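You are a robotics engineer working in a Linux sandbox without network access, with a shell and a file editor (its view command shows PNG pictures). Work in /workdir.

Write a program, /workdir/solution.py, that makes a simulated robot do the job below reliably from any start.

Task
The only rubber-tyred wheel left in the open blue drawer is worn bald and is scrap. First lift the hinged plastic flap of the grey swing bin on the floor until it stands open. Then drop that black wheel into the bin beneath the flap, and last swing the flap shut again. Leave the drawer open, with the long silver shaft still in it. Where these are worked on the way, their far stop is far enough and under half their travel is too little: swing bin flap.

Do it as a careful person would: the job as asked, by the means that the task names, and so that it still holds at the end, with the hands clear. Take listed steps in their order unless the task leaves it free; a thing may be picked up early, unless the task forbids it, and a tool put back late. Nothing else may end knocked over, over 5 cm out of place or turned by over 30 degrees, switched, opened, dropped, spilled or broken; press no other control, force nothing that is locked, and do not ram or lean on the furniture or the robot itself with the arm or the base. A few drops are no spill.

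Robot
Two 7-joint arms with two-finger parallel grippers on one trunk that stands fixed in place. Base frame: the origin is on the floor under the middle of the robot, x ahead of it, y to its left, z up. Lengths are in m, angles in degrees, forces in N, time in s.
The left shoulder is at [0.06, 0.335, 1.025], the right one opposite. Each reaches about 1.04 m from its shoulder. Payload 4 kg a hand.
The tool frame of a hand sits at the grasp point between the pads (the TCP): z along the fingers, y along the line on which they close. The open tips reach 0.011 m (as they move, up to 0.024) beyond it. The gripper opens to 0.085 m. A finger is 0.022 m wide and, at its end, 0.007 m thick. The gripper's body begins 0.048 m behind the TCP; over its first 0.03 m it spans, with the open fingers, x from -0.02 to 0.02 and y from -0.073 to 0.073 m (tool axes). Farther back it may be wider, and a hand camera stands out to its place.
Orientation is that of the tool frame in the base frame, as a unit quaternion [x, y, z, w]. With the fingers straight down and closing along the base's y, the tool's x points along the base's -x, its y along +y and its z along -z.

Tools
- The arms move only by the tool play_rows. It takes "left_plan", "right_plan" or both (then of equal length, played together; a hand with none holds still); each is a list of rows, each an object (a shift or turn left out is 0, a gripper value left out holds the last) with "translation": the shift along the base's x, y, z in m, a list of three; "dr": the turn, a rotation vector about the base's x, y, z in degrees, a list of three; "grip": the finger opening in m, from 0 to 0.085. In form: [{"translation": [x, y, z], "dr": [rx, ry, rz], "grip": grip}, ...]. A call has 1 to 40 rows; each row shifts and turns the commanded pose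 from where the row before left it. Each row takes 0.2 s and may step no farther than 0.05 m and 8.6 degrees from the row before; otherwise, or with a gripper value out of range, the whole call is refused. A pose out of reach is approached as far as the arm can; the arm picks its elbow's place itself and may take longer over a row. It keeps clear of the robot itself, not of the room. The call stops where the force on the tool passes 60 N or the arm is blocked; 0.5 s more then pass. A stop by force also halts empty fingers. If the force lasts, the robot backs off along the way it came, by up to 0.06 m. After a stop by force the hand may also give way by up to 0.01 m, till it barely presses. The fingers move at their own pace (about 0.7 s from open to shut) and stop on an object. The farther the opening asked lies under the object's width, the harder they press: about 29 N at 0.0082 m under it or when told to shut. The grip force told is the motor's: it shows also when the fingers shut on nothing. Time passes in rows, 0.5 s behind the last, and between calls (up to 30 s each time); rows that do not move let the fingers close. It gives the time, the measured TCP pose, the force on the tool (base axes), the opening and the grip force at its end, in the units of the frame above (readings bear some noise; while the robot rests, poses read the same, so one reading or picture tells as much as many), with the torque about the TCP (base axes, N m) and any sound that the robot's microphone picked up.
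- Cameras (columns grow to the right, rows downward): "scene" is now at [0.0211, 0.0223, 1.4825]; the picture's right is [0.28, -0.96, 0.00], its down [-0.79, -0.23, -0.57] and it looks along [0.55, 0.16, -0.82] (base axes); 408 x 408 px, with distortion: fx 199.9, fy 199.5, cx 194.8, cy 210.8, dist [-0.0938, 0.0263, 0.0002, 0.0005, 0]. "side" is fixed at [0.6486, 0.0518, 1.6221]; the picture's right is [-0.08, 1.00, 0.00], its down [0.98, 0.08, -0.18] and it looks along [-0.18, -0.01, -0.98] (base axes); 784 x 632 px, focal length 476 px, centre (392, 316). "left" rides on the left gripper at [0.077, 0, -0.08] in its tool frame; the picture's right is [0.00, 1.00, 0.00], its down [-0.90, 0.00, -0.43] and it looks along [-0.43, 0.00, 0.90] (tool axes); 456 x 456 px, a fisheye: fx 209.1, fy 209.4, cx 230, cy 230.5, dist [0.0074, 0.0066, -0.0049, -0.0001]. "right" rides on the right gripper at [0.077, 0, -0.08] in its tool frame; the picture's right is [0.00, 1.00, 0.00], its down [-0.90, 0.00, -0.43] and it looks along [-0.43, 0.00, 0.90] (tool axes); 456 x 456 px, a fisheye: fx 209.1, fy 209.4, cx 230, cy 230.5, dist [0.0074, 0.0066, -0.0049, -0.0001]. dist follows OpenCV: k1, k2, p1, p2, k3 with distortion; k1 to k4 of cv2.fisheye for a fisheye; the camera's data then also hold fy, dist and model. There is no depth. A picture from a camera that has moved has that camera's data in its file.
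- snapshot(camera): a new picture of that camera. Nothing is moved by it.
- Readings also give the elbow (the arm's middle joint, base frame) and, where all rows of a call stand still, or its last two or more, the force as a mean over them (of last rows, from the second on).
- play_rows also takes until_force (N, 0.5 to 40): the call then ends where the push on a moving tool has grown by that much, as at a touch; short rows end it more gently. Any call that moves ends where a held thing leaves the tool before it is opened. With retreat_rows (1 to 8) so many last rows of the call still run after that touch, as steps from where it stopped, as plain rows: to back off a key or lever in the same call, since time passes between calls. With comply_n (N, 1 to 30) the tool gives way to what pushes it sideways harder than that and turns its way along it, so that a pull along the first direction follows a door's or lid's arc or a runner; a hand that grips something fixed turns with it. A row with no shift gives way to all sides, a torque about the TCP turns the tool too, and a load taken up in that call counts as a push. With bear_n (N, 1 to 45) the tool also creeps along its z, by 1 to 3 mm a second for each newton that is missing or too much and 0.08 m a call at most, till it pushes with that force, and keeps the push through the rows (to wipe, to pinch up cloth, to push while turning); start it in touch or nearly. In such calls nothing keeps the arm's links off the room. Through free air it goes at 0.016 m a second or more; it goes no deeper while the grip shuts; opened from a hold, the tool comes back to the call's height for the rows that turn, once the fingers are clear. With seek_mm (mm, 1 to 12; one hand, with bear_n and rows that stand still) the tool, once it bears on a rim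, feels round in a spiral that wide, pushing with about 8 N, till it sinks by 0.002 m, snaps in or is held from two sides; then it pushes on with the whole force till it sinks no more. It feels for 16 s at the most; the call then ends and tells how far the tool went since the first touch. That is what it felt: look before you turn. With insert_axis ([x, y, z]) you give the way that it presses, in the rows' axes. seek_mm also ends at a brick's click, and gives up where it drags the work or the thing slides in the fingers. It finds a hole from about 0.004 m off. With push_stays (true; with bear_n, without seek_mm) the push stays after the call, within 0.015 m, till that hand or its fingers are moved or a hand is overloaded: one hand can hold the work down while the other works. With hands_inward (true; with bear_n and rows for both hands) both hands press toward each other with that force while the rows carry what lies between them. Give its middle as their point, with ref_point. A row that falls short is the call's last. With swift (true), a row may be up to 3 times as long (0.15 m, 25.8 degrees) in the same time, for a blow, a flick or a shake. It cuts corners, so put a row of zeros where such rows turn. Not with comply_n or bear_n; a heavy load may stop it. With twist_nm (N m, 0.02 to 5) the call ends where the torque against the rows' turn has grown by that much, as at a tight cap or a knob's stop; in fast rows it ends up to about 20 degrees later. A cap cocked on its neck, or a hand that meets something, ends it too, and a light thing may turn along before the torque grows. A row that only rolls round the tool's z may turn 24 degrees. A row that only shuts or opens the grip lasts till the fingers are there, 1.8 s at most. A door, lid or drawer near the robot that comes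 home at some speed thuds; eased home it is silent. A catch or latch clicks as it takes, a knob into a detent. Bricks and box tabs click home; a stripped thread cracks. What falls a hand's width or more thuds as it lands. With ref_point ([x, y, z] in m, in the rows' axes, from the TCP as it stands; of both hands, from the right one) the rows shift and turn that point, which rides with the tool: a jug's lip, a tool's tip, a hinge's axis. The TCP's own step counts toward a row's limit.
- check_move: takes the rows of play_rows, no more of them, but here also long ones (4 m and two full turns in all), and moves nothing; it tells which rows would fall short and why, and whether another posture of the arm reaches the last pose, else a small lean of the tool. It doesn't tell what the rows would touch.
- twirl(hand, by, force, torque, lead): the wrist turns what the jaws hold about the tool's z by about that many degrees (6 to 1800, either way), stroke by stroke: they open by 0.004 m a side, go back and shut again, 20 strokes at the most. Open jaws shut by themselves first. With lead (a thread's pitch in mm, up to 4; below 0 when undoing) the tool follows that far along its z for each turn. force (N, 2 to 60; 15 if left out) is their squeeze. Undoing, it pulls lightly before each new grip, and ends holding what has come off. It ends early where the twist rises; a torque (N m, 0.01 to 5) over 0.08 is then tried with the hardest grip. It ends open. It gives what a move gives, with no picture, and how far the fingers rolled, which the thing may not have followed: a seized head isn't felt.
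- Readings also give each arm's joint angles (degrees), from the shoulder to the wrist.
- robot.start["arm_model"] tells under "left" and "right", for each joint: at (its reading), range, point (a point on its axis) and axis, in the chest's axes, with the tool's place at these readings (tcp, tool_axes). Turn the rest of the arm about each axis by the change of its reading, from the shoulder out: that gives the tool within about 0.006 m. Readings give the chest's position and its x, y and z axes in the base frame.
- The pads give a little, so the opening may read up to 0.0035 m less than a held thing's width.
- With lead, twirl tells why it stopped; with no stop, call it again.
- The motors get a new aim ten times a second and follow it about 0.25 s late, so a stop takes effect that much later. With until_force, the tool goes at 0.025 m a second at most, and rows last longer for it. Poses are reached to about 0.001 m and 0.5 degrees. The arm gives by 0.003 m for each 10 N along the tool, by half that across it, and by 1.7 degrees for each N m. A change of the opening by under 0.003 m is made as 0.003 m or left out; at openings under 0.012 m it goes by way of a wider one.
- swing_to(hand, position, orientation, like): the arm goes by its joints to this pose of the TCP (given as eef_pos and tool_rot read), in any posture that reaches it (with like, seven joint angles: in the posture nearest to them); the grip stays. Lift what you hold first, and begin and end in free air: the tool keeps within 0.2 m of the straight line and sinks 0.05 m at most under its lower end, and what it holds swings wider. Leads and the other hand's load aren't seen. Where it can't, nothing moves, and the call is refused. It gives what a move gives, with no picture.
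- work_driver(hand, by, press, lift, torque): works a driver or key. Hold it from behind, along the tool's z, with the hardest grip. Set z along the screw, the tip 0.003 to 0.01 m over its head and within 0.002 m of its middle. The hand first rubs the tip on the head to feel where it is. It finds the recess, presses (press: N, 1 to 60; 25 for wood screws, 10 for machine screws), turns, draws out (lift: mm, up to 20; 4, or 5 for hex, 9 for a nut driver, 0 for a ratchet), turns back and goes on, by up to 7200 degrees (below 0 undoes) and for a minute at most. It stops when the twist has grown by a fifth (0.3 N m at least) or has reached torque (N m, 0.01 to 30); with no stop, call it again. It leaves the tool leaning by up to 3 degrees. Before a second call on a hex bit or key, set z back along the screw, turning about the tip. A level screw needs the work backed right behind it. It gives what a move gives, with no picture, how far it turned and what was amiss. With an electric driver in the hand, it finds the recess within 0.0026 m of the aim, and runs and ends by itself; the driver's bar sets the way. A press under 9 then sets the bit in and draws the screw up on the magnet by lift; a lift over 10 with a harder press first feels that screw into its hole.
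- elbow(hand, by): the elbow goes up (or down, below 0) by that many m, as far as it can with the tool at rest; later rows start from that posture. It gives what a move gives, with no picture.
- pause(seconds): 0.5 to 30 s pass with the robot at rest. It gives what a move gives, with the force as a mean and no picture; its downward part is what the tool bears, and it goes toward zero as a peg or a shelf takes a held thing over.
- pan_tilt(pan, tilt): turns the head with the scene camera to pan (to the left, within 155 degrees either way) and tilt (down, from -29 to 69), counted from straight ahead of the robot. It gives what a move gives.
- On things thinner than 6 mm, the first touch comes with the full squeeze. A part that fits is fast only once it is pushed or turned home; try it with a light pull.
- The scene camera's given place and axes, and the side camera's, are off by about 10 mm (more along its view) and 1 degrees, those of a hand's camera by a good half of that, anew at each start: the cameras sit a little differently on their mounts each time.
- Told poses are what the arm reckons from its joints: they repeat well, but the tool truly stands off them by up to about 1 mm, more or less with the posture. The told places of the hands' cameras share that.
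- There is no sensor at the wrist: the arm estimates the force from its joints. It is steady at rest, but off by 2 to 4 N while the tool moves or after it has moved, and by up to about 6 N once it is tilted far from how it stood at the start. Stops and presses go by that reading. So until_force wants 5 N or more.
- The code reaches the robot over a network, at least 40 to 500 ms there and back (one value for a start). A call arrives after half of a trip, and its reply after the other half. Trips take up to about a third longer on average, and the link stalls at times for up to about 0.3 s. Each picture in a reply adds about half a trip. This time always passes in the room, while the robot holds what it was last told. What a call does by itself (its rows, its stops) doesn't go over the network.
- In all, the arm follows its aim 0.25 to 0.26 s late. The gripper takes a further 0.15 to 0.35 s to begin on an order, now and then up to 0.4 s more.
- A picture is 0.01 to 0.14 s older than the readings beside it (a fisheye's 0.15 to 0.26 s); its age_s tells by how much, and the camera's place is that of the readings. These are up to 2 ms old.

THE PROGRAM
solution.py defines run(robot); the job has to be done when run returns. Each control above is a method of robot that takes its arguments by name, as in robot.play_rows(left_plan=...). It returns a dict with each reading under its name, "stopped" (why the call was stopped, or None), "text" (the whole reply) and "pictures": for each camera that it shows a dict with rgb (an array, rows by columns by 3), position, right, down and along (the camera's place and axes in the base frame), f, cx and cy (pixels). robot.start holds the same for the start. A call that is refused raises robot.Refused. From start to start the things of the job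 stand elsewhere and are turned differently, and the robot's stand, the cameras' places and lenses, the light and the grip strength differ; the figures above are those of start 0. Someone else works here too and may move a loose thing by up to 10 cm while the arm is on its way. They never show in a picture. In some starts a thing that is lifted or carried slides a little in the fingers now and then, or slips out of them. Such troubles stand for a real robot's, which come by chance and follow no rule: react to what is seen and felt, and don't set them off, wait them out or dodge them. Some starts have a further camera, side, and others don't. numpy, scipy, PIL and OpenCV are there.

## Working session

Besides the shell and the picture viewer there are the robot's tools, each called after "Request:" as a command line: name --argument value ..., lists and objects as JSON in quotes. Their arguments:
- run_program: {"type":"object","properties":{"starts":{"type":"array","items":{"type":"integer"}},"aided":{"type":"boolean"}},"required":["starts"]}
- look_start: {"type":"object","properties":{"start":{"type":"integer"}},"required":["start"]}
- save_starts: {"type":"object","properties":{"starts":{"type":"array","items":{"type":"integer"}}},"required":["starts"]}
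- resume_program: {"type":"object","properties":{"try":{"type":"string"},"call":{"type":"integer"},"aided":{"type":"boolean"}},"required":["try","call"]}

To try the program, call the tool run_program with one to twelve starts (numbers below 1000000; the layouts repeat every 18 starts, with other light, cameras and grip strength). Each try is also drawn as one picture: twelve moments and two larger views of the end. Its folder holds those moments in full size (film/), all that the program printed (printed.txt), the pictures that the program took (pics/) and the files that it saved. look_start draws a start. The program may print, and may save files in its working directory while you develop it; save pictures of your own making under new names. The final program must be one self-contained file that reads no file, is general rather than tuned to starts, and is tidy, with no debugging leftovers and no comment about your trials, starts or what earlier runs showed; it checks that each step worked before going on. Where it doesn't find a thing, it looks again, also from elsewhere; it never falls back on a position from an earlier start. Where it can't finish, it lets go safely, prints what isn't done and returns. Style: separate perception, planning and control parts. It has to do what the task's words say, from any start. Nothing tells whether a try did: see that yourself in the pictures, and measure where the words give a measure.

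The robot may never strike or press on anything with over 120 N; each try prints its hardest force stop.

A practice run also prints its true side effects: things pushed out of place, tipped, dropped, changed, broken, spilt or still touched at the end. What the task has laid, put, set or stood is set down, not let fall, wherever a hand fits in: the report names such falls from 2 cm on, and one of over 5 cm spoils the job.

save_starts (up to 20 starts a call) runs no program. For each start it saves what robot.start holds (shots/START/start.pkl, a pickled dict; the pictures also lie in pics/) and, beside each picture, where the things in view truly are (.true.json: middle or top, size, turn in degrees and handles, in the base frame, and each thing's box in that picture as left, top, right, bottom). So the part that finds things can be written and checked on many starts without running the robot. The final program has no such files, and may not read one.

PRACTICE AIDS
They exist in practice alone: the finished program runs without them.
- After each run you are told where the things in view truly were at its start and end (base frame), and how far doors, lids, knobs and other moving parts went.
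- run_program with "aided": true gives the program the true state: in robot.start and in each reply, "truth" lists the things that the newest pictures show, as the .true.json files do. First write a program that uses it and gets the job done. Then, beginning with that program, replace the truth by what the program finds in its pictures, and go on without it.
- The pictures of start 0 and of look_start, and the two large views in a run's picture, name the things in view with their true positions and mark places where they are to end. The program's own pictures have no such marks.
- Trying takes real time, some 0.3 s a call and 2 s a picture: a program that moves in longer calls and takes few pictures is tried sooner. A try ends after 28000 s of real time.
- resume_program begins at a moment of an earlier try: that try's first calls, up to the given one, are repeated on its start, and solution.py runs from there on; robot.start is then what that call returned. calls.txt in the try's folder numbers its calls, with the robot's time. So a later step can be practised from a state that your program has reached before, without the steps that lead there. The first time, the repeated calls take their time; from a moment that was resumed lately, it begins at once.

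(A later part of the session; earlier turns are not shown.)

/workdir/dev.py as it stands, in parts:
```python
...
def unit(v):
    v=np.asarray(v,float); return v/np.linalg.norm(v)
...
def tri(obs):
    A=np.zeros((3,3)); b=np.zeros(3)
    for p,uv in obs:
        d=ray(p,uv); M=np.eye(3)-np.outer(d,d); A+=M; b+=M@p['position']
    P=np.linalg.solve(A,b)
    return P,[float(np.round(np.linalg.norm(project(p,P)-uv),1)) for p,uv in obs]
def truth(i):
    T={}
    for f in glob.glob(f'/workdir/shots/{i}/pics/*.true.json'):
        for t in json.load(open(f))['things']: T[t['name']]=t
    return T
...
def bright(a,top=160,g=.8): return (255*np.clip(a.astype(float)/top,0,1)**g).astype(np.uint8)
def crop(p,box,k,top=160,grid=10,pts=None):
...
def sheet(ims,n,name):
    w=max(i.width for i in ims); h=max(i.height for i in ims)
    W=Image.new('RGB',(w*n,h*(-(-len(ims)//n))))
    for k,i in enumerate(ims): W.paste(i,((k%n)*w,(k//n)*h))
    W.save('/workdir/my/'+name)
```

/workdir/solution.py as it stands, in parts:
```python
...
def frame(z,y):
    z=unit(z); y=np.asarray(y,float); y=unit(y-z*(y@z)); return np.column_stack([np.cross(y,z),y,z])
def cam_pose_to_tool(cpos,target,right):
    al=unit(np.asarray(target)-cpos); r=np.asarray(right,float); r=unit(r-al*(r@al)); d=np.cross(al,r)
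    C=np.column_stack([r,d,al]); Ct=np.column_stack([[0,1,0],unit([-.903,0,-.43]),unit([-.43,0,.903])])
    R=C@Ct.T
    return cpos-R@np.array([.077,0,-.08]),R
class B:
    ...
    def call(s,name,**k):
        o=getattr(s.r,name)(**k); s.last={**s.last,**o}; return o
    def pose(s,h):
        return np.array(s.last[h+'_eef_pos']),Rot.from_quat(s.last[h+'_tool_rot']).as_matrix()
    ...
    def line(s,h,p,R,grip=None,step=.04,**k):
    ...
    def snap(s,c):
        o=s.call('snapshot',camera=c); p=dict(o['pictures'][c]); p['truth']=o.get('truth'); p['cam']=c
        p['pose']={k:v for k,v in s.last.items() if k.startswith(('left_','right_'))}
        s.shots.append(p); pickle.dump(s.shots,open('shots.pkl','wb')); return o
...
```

View /workdir/my/tab.png

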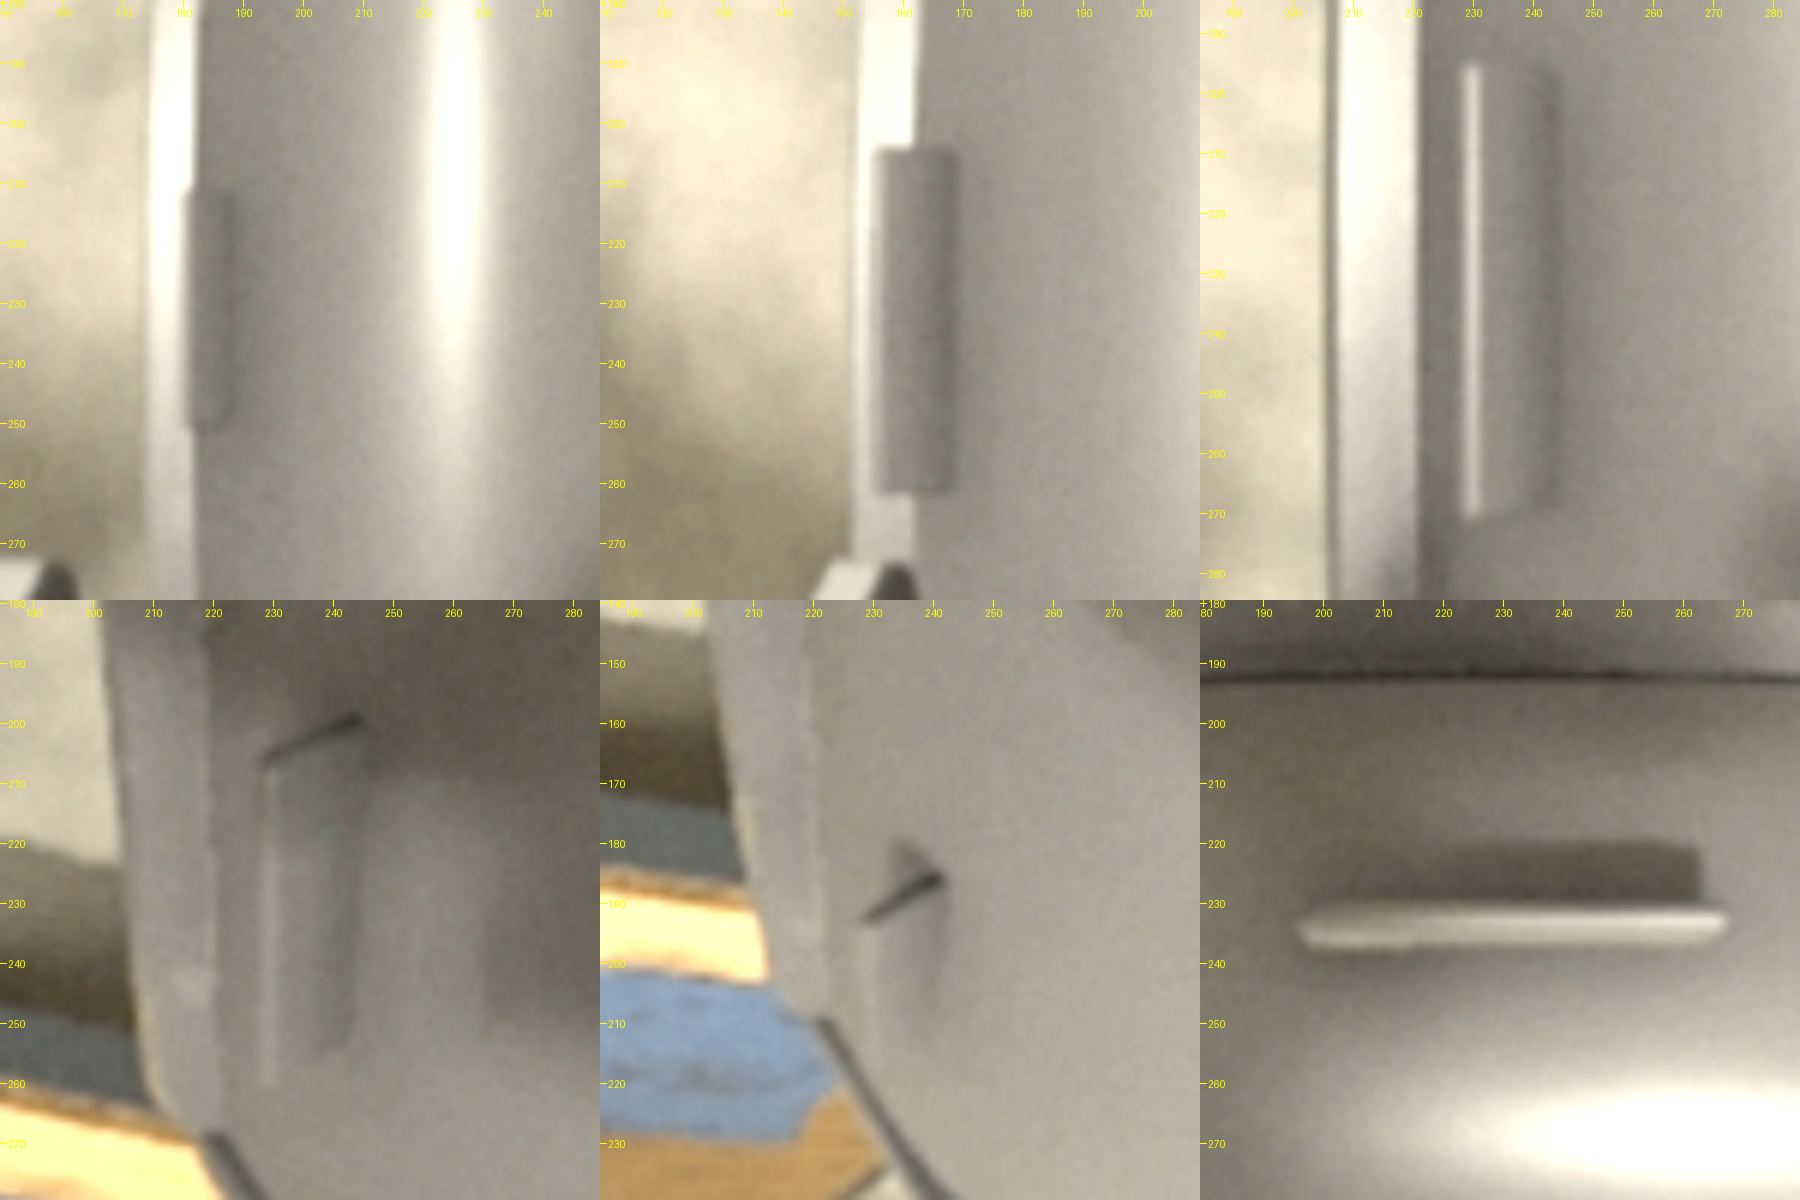

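```bash
cd /workdir; python3 -c "
from dev import *
np.set_printoptions(precision=4,suppress=True)
S=pickle.load(open('runs/002_start0/shots.pkl','rb'))
f=truth(0)['swing bin flap']; c=np.array(f['pivot'])*[1,1,0]; X=unit(f['axis']); Z=np.array([0,0,1.]); Y=np.cross(Z,X); R=np.column_stack([X,Y,Z])
for n,o in dict(tipm={0:(180.5,210.5),1:(155,204),2:(229.5,195),3:(228.5,207),4:(228.5,193),5:(267,233)},tipp={0:(180.5,251.5),1:(155,261.5),2:(229.5,271),3:(229,260.5),5:(196,235)},rootm={0:(188,211),1:(168.5,204),2:(243.5,197),3:(244.5,199.5),4:(241.5,186)}).items():
    P,e=tri([(S[i],uv) for i,uv in o.items()]); print(n,(P-c)@R,e)
B={0:(160,130,310,330),1:(135,90,330,380),2:(190,70,400,380),3:(180,30,450,340),4:(180,10,450,280),5:(90,100,370,330)}
sheet([crop(S[i],B[i],k,150,20) for i,k in ((0,4),(1,3),(2,3))],3,'a.png')
sheet([crop(S[i],B[i],k,150,20) for i,k in ((3,3),(4,3),(5,3),(6,3)) if i in B],2,'b.png')
"
```

```text
tipm [-0.0345 -0.0954  0.4558] [1.3, 1.1, 0.7, 1.8, 1.8, 2.4]
tipp [ 0.0379 -0.0944  0.4562] [1.9, 0.4, 1.1, 1.6, 3.2]
rootm [-0.034  -0.0815  0.4463] [0.6, 1.7, 0.4, 1.6, 1.9]
```

View /workdir/my/a.png

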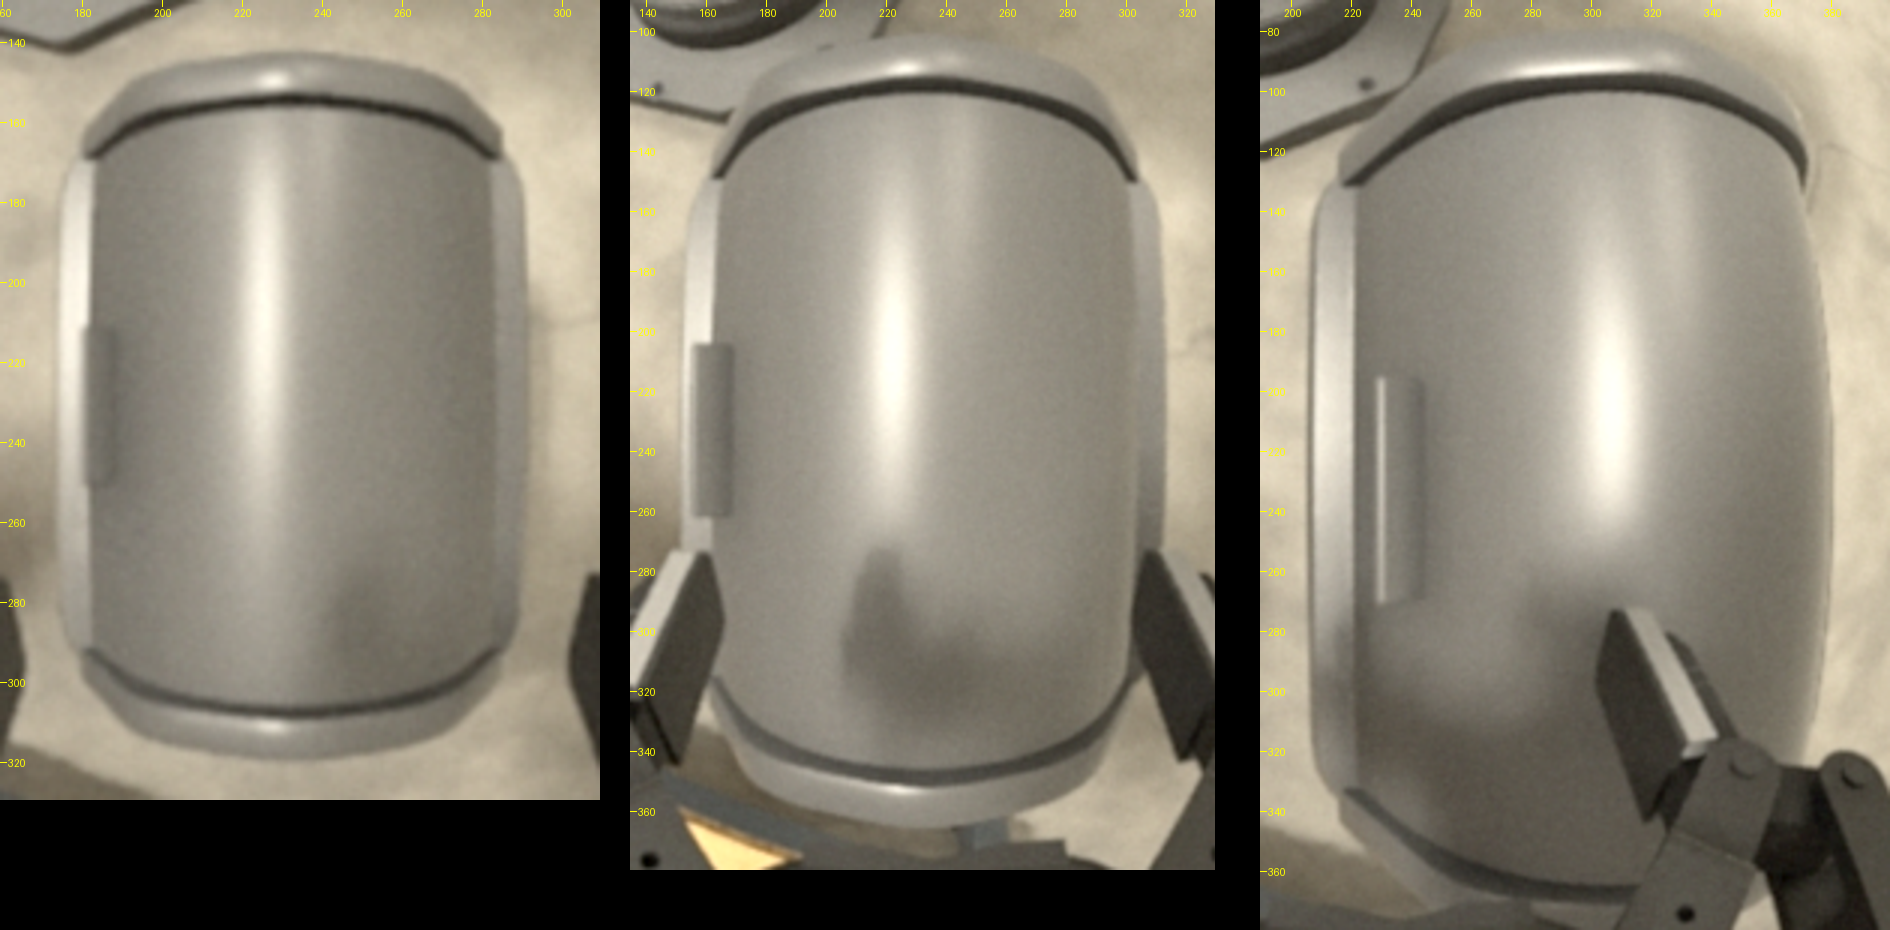

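View /workdir/my/b.png

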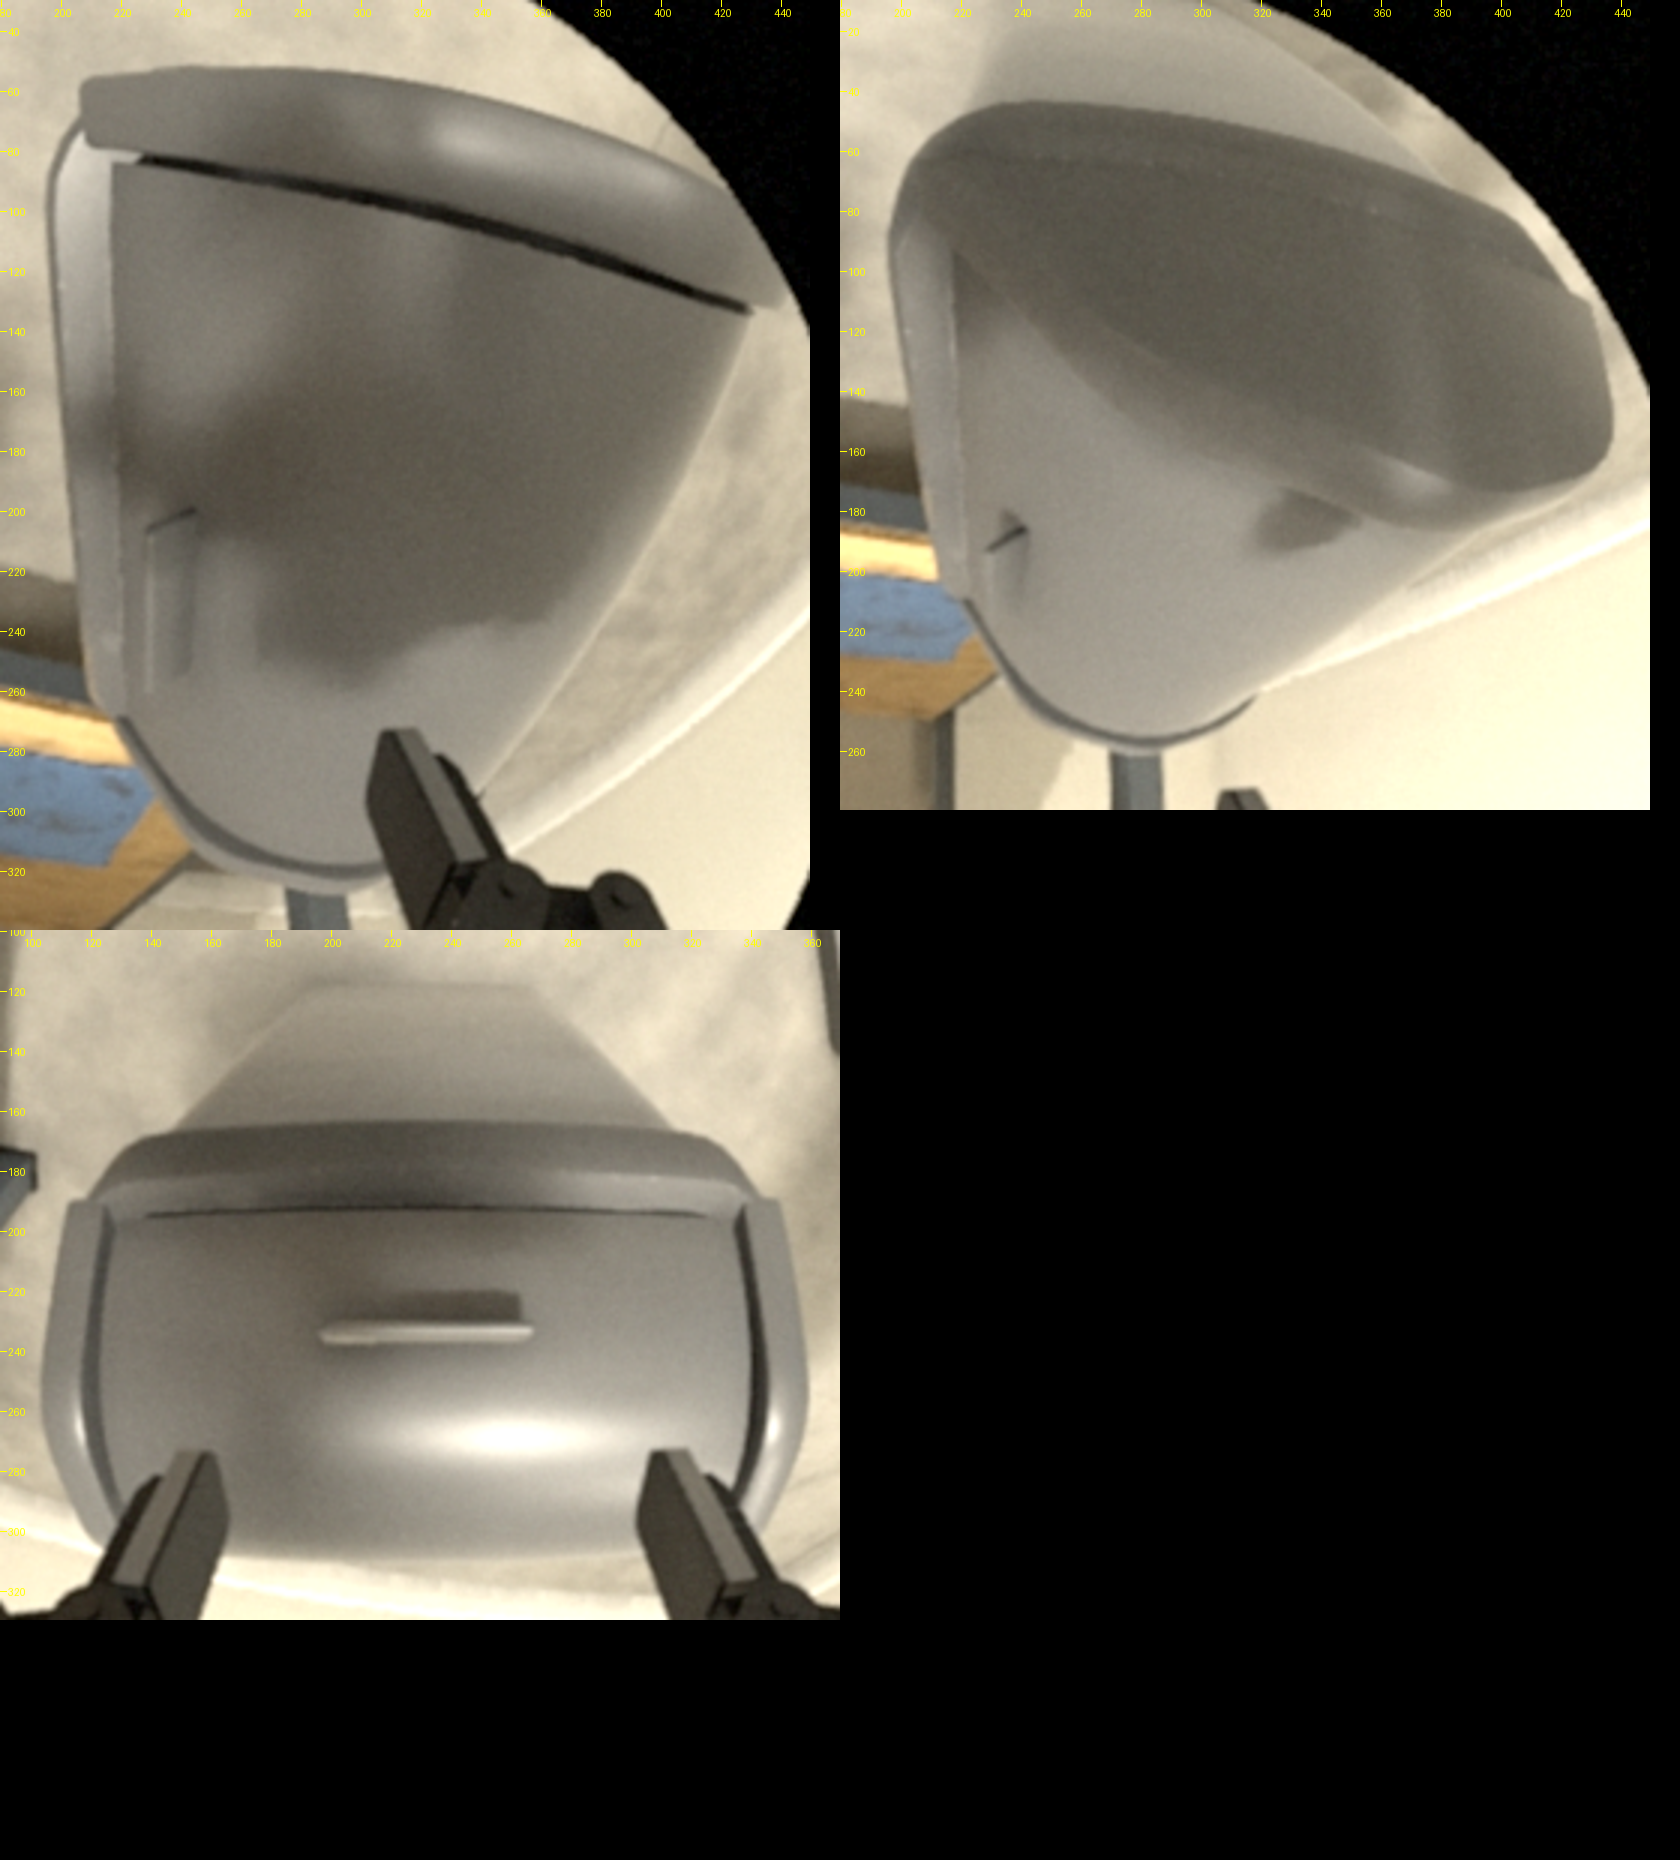

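```bash
cd /workdir; cat util.txt > solution.py; cat >> solution.py <<'EOF'
def brief(o,h):
    T=truth(o) if o.get('truth') else {}
    print(round(o['t'],1),o['stopped'],o[h+'_eef_pos'],'F',o[h+'_wrist_force'],'T',o[h+'_wrist_torque'],o[h+'_opening'],o[h+'_gripper_force'],o[h+'_joint angles'],[l for l in o['text'].split('\n') if ':' not in l or 'reach' in l or 'sound' in l], T.get('swing bin flap',{}).get('now'),T.get('swing bin',{}).get('centre'))
def run(robot):
    b=B(robot); T=truth(robot.start)
    f=T['swing bin flap']; c=np.array(f['pivot']); X=unit(f['axis']); Z=np.array([0,0,1.]); Y=np.cross(Z,X)
    for cp,t in (((.5,-.05,1.1),(.8,-.05,.7)),((.42,-.3,1.0),(.8,-.15,.7)),((.35,-.2,.8),(.8,-.1,.7))):
        p,R=cam_pose_to_tool(np.array(cp),t,[0,1,0]); o=b.line('right',p,R); brief(o,'right'); b.snap('right')
    b.line('right',[.45,-.35,.95],frame([0,0,-1],[0,1,0]))
    for cp,t in (((.45,.35,.95),(.8,0,.7)),((.55,.4,.72),(.8,0,.7)),((.55,.55,.75),(.9,.55,.6))):
        p,R=cam_pose_to_tool(np.array(cp),t,[0,1,0]); o=b.line('left',p,R); brief(o,'left'); b.snap('left')
    tab=c-Y*.091+Z*(.453-.484)
    a=np.radians(25); z=-(Z*np.cos(a)-Y*np.sin(a))
    R=frame(z,-X)
    tcp=tab-z*.007
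    o=b.line('left',tcp-z*.15+Z*.05,R); brief(o,'left')
    o=b.line('left',tcp-z*.04,R); brief(o,'left'); b.snap('left')
    o=b.line('left',tcp,R,step=.005,until_force=8); brief(o,'left'); b.snap('left')
    o=b.call('play_rows',left_plan=[{'grip':.066}]*3); brief(o,'left'); o=b.snap('left'); brief(o,'left')
    for th in (10,20,30,40,50,60):
        Q=Rot.from_rotvec(-X*np.radians(th)).as_matrix(); Q2=Rot.from_rotvec(-X*np.radians(th*.5)).as_matrix()
        o=b.line('left',c+Q@(tab-c)-Q2@z*.007,Q2@R,step=.004); brief(o,'left'); o=b.snap('left'); brief(o,'left')
    o=b.call('play_rows',left_plan=[{'grip':.085}]*3); brief(o,'left')
    p,R=b.pose('left'); o=b.line('left',p+Z*.12,R); o=b.snap('left'); brief(o,'left')
    o=b.call('pause',seconds=10); o=b.snap('left'); brief(o,'left')
    for cp,t,r in ((c+Z*.35,c,Y),(c+Z*.25+Y*.08,c+Y*.05,Y),(c+Z*.2-X*.22,c,Y)):
        p,R=cam_pose_to_tool(cp,t,r); o=b.line('left',p,R); o=b.snap('left'); brief(o,'left')
    b.snap('side')
EOF
```

```text
(no output)
```

Request:
run_program --starts '[0]' --aided true

```text
start 0: the program crashed; ended at 28 s after 20 calls; force stops 0; side effects: bin flap is still touched; picture: runs/003_start0/film.png
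truly, at the start (base frame, m): swing bin flap middle [0.492, 0.445, 0.456], turned to 0.0 degrees (shut 0.0, open -62.0); bald wheel middle [0.779, -0.178, 0.702], turned 75.0 degrees; swing bin middle [0.491, 0.447, 0.249], turned 20.0 degrees; hex shaft middle [0.74, -0.045, 0.695], turned -90.0 degrees; wheel drawer middle [0.805, -0.145, 0.71], slid to 0.3 (shut 0.0, open 0.4)
truly, at the end (base frame, m): swing bin flap middle [0.491, 0.446, 0.455], turned to 1.6 degrees (shut 0.0, open -62.0); bald wheel middle [0.779, -0.178, 0.702], turned 75.0 degrees; swing bin middle [0.491, 0.447, 0.249], turned 20.0 degrees
truly, parts that move: swing bin flap turns from 0 (shut) to -62 (open) degrees: 0 at the start, 0 to 1.6 on the way, 1.6 at the end; wheel drawer slides from 0 (shut) to 400 (open) mm: 300 at the start, 300 to 300 on the way, 300 at the end
0.2686, 0.9655] F [1.2, 0.4, -0.9] T [0.03, -0.01, 0.18] 0.0851 0.1 [-49.8, 23.2, -60.6, 115.8, 15.1, 26.2, 175.2] [] 0.0 [0.491, 0.447, 0.249]
6.7 None [0.484, -0.214, 0.873] F [1.1, 1.1, -1.2] T [-0.09, -0.15, 0.19] 0.0851 0.2 [5.1, 24.5, -8.0, 144.9, 4.2, -31.6, 175.2] ['right hand out of reach, approached as far as the arm can: row 4 (row 4: joint 4, 7 at its end (1 is at the shoulder); short by 0.037 m and 5.0 degrees)'] 0.0 [0.491, 0.447, 0.249]
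12.4 None [0.5367, 0.2841, 0.9316] F [1.1, 2.2, -0.4] T [-0.16, 0.06, -0.27] 0.0851 0.1 [-13.0, 26.8, 8.5, 111.7, -60.1, 53.2, -90.2] [] 0.0 [0.491, 0.447, 0.249]
14.5 None [0.6095, 0.3111, 0.7504] F [1.8, 3.3, -0.2] T [-0.05, 0.1, -0.37] 0.0851 0.0 [-47.1, 71.4, -29.8, 98.0, -62.1, 38.8, -31.0] [] 0.0 [0.491, 0.447, 0.249]
17.2 None [0.6603, 0.5498, 0.741] F [-0.2, 4.2, -0.3] T [-0.52, -0.19, -0.43] 0.0851 0.1 [-36.4, 55.6, -11.1, 104.6, -141.7, 19.3, -8.1] [] 0.0 [0.491, 0.447, 0.249]
21.1 None [0.5451, 0.2987, 0.646] F [1.6, 0.2, 3.9] T [-0.52, -0.05, 0.19] 0.0851 0.1 [26.7, 67.5, 18.6, 82.0, -176.4, -47.3, -130.1] [] 0.0 [0.491, 0.447, 0.249]
22.8 None [0.5297, 0.3435, 0.4956] F [0.7, 0.4, 2.7] T [-0.32, 0.0, 0.17] 0.0851 0.0 [14.9, 83.7, 5.3, 76.1, -154.8, -37.6, -146.3] [] 0.0 [0.491, 0.447, 0.249]
25.3 None [0.5241, 0.3589, 0.4587] F [1.3, -0.8, 3.2] T [-0.25, -0.02, 0.13] 0.0851 0.0 [13.9, 88.3, 6.2, 73.8, -154.2, -35.0, -147.2] [] 0.0 [0.491, 0.447, 0.249]
27.4 None [0.5242, 0.3585, 0.4589] F [2.4, -1.3, 1.7] T [-0.54, 0.57, 0.2] 0.0748 24.1 [14.0, 88.2, 6.2, 73.9, -154.1, -34.9, -147.2] [] 1.6 [0.491, 0.447, 0.249]
Traceback (most recent call last):
  File "solution.py", line 59, in run
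    o=b.call('play_rows',left_plan=[{'grip':.066}]*3); brief(o,'left'); o=b.snap('left'); brief(o,'left')
                                                                                          ~~~~~^^^^^^^^^^
  File "solution.py", line 43, in brief
    print(round(o['t'],1),o['stopped'],o[h+'_eef_pos'],'F',o[h+'_wrist_force'],'T',o[h+'_wrist_torque'],o[h+'_opening'],o[h+'_gripper_force'],o[h+'_joint angles'],[l for l in o['text'].split('\n') if ':' not in l or 'reach' in l or 'sound' in l], T.get('swing bin flap',{}).get('now'),T.get('swing bin',{}).get('centre'))
                ~^^^^^
KeyError: 't'
```

```bash
cd /workdir; sed -i "s/    T=truth(o) if o.get('truth') else {}/    if 't' not in o: print('   ',truth(o).get('swing bin flap',{}).get('now'),truth(o).get('swing bin',{}).get('centre'),truth(o).get('swing bin',{}).get('tilt')); return\n    T=truth(o) if o.get('truth') else {}/" solution.py
```

```text
(no output)
```

Request:
run_program --starts '[0]' --aided true

```text
start 0: the program ran to its end; ended at 62 s after 44 calls; force stops 0; side effects: none; picture: runs/004_start0/film.png
truly, at the start (base frame, m): swing bin flap middle [0.492, 0.445, 0.456], turned to 0.0 degrees (shut 0.0, open -62.0); bald wheel middle [0.779, -0.178, 0.702], turned 75.0 degrees; swing bin middle [0.491, 0.447, 0.249], turned 20.0 degrees; hex shaft middle [0.74, -0.045, 0.695], turned -90.0 degrees; wheel drawer middle [0.805, -0.145, 0.71], slid to 0.3 (shut 0.0, open 0.4)
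truly, at the end (base frame, m): swing bin flap middle [0.498, 0.427, 0.471], turned to -57.6 degrees (shut 0.0, open -62.0); bald wheel middle [0.779, -0.178, 0.702], turned 75.0 degrees; swing bin middle [0.49, 0.451, 0.249], turned 20.0 degrees
truly, parts that move: swing bin flap turns from 0 (shut) to -62 (open) degrees: 0 at the start, -57.6 to 1.5 on the way, -57.6 at the end; wheel drawer slides from 0 (shut) to 400 (open) mm: 300 at the start, 300 to 300 on the way, 300 at the end
, 1.9, 0.4] T [0.1, 0.11, -0.24] 0.0851 0.0 [-47.3, 71.9, -30.0, 97.9, -62.3, 39.2, -30.5] [] 0.0 [0.491, 0.447, 0.249]
16.9 None [0.6598, 0.5501, 0.7405] F [1.0, 2.5, 0.1] T [-0.29, 0.16, -0.28] 0.0851 0.1 [-36.6, 55.6, -11.1, 104.6, -140.9, 19.4, -8.4] [] 0.0 [0.491, 0.447, 0.249]
21.3 None [0.5462, 0.2995, 0.6453] F [1.1, -0.3, 4.1] T [-0.38, -0.08, 0.14] 0.0851 0.1 [26.0, 67.5, 18.2, 81.7, -176.4, -47.4, -129.6] [] 0.0 [0.491, 0.447, 0.249]
22.9 None [0.53, 0.3434, 0.4954] F [0.3, -0.5, 1.8] T [-0.18, -0.07, 0.06] 0.0851 0.1 [15.1, 83.7, 5.6, 76.3, -154.8, -37.1, -146.6] [] 0.0 [0.491, 0.447, 0.249]
25.4 None [0.5231, 0.3591, 0.4591] F [1.4, -1.2, 2.9] T [-0.2, 0.01, 0.12] 0.0851 0.1 [14.0, 88.1, 6.3, 74.3, -154.1, -34.6, -147.0] [] 0.0 [0.491, 0.447, 0.249]
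27.3 None [0.5235, 0.3585, 0.4592] F [0.4, -1.2, 1.8] T [0.08, -0.67, 0.13] 0.0748 23.9 [14.1, 88.1, 6.3, 74.2, -154.0, -34.6, -147.0] [] 1.5 [0.491, 0.447, 0.249]
    1.5 [0.491, 0.447, 0.249] 0
29.2 None [0.5257, 0.3554, 0.476] F [-0.1, -0.6, -0.4] T [-0.14, -0.84, -0.09] 0.0748 24.1 [10.6, 84.0, 4.2, 79.5, -153.6, -29.6, -144.9] [] -8.7 [0.491, 0.448, 0.249]
    -8.7 [0.491, 0.448, 0.249] 0
31.1 None [0.5246, 0.355, 0.4928] F [0.8, -1.2, -1.1] T [-0.47, -0.01, -0.14] 0.0748 24.8 [7.1, 80.3, 2.3, 84.7, -152.7, -24.5, -142.8] [] -18.4 [0.49, 0.448, 0.249]
    -18.4 [0.49, 0.448, 0.249] 0
33.0 None [0.5241, 0.3573, 0.5094] F [1.2, -1.8, 0.6] T [-0.39, 0.1, -0.04] 0.0748 24.4 [2.8, 77.0, 0.1, 89.6, -151.7, -19.6, -140.4] [] -28.1 [0.49, 0.449, 0.249]
    -28.2 [0.49, 0.449, 0.249] 0
34.9 None [0.5226, 0.3629, 0.5257] F [-1.4, 0.4, -2.0] T [-0.23, -0.63, 0.03] 0.0748 24.4 [-3.0, 74.1, -3.0, 93.6, -150.5, -15.7, -137.1] [] -38.1 [0.49, 0.45, 0.249]
    -38.1 [0.49, 0.45, 0.249] 0
36.8 None [0.5197, 0.3695, 0.5407] F [1.6, -0.7, -0.3] T [-0.35, -0.04, 0.01] 0.0748 23.9 [-9.9, 72.0, -7.2, 96.8, -149.1, -13.2, -133.0] [] -47.7 [0.49, 0.45, 0.249]
    -47.7 [0.49, 0.45, 0.249] 0
38.6 None [0.5159, 0.3799, 0.5547] F [1.4, -3.2, 2.7] T [-0.19, 0.45, -0.23] 0.0748 24.2 [-18.0, 70.7, -12.1, 99.4, -147.2, -11.5, -128.5] [] -57.3 [0.489, 0.451, 0.249]
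    -57.5 [0.49, 0.451, 0.249] 0
40.5 None [0.5162, 0.3805, 0.5546] F [0.3, 1.0, 0.0] T [-0.35, -0.01, -0.09] 0.0851 0.1 [-17.2, 70.6, -11.5, 99.3, -147.4, -11.7, -128.9] [] -57.6 [0.49, 0.451, 0.249]
    -57.6 [0.49, 0.451, 0.249] 0
    -57.6 [0.49, 0.451, 0.249] 0
    -57.6 [0.49, 0.451, 0.249] 0
    -57.6 [0.49, 0.451, 0.249] 0
    -57.6 [0.49, 0.451, 0.249] 0
```

```bash
cd /workdir; python3 -c "
from dev import *
S=pickle.load(open('runs/004_start0/shots.pkl','rb')); print(len(S))
sheet([Image.fromarray(bright(S[i]['rgb'],200)) for i in (7,8,11,14,16,17,18,19)],4,'a.png')
sheet([crop(S[i],(0,0,456,456),1,255,50).resize((600,600),Image.LANCZOS) for i in range(6)],3,'b.png')
"
```

```text
21
```

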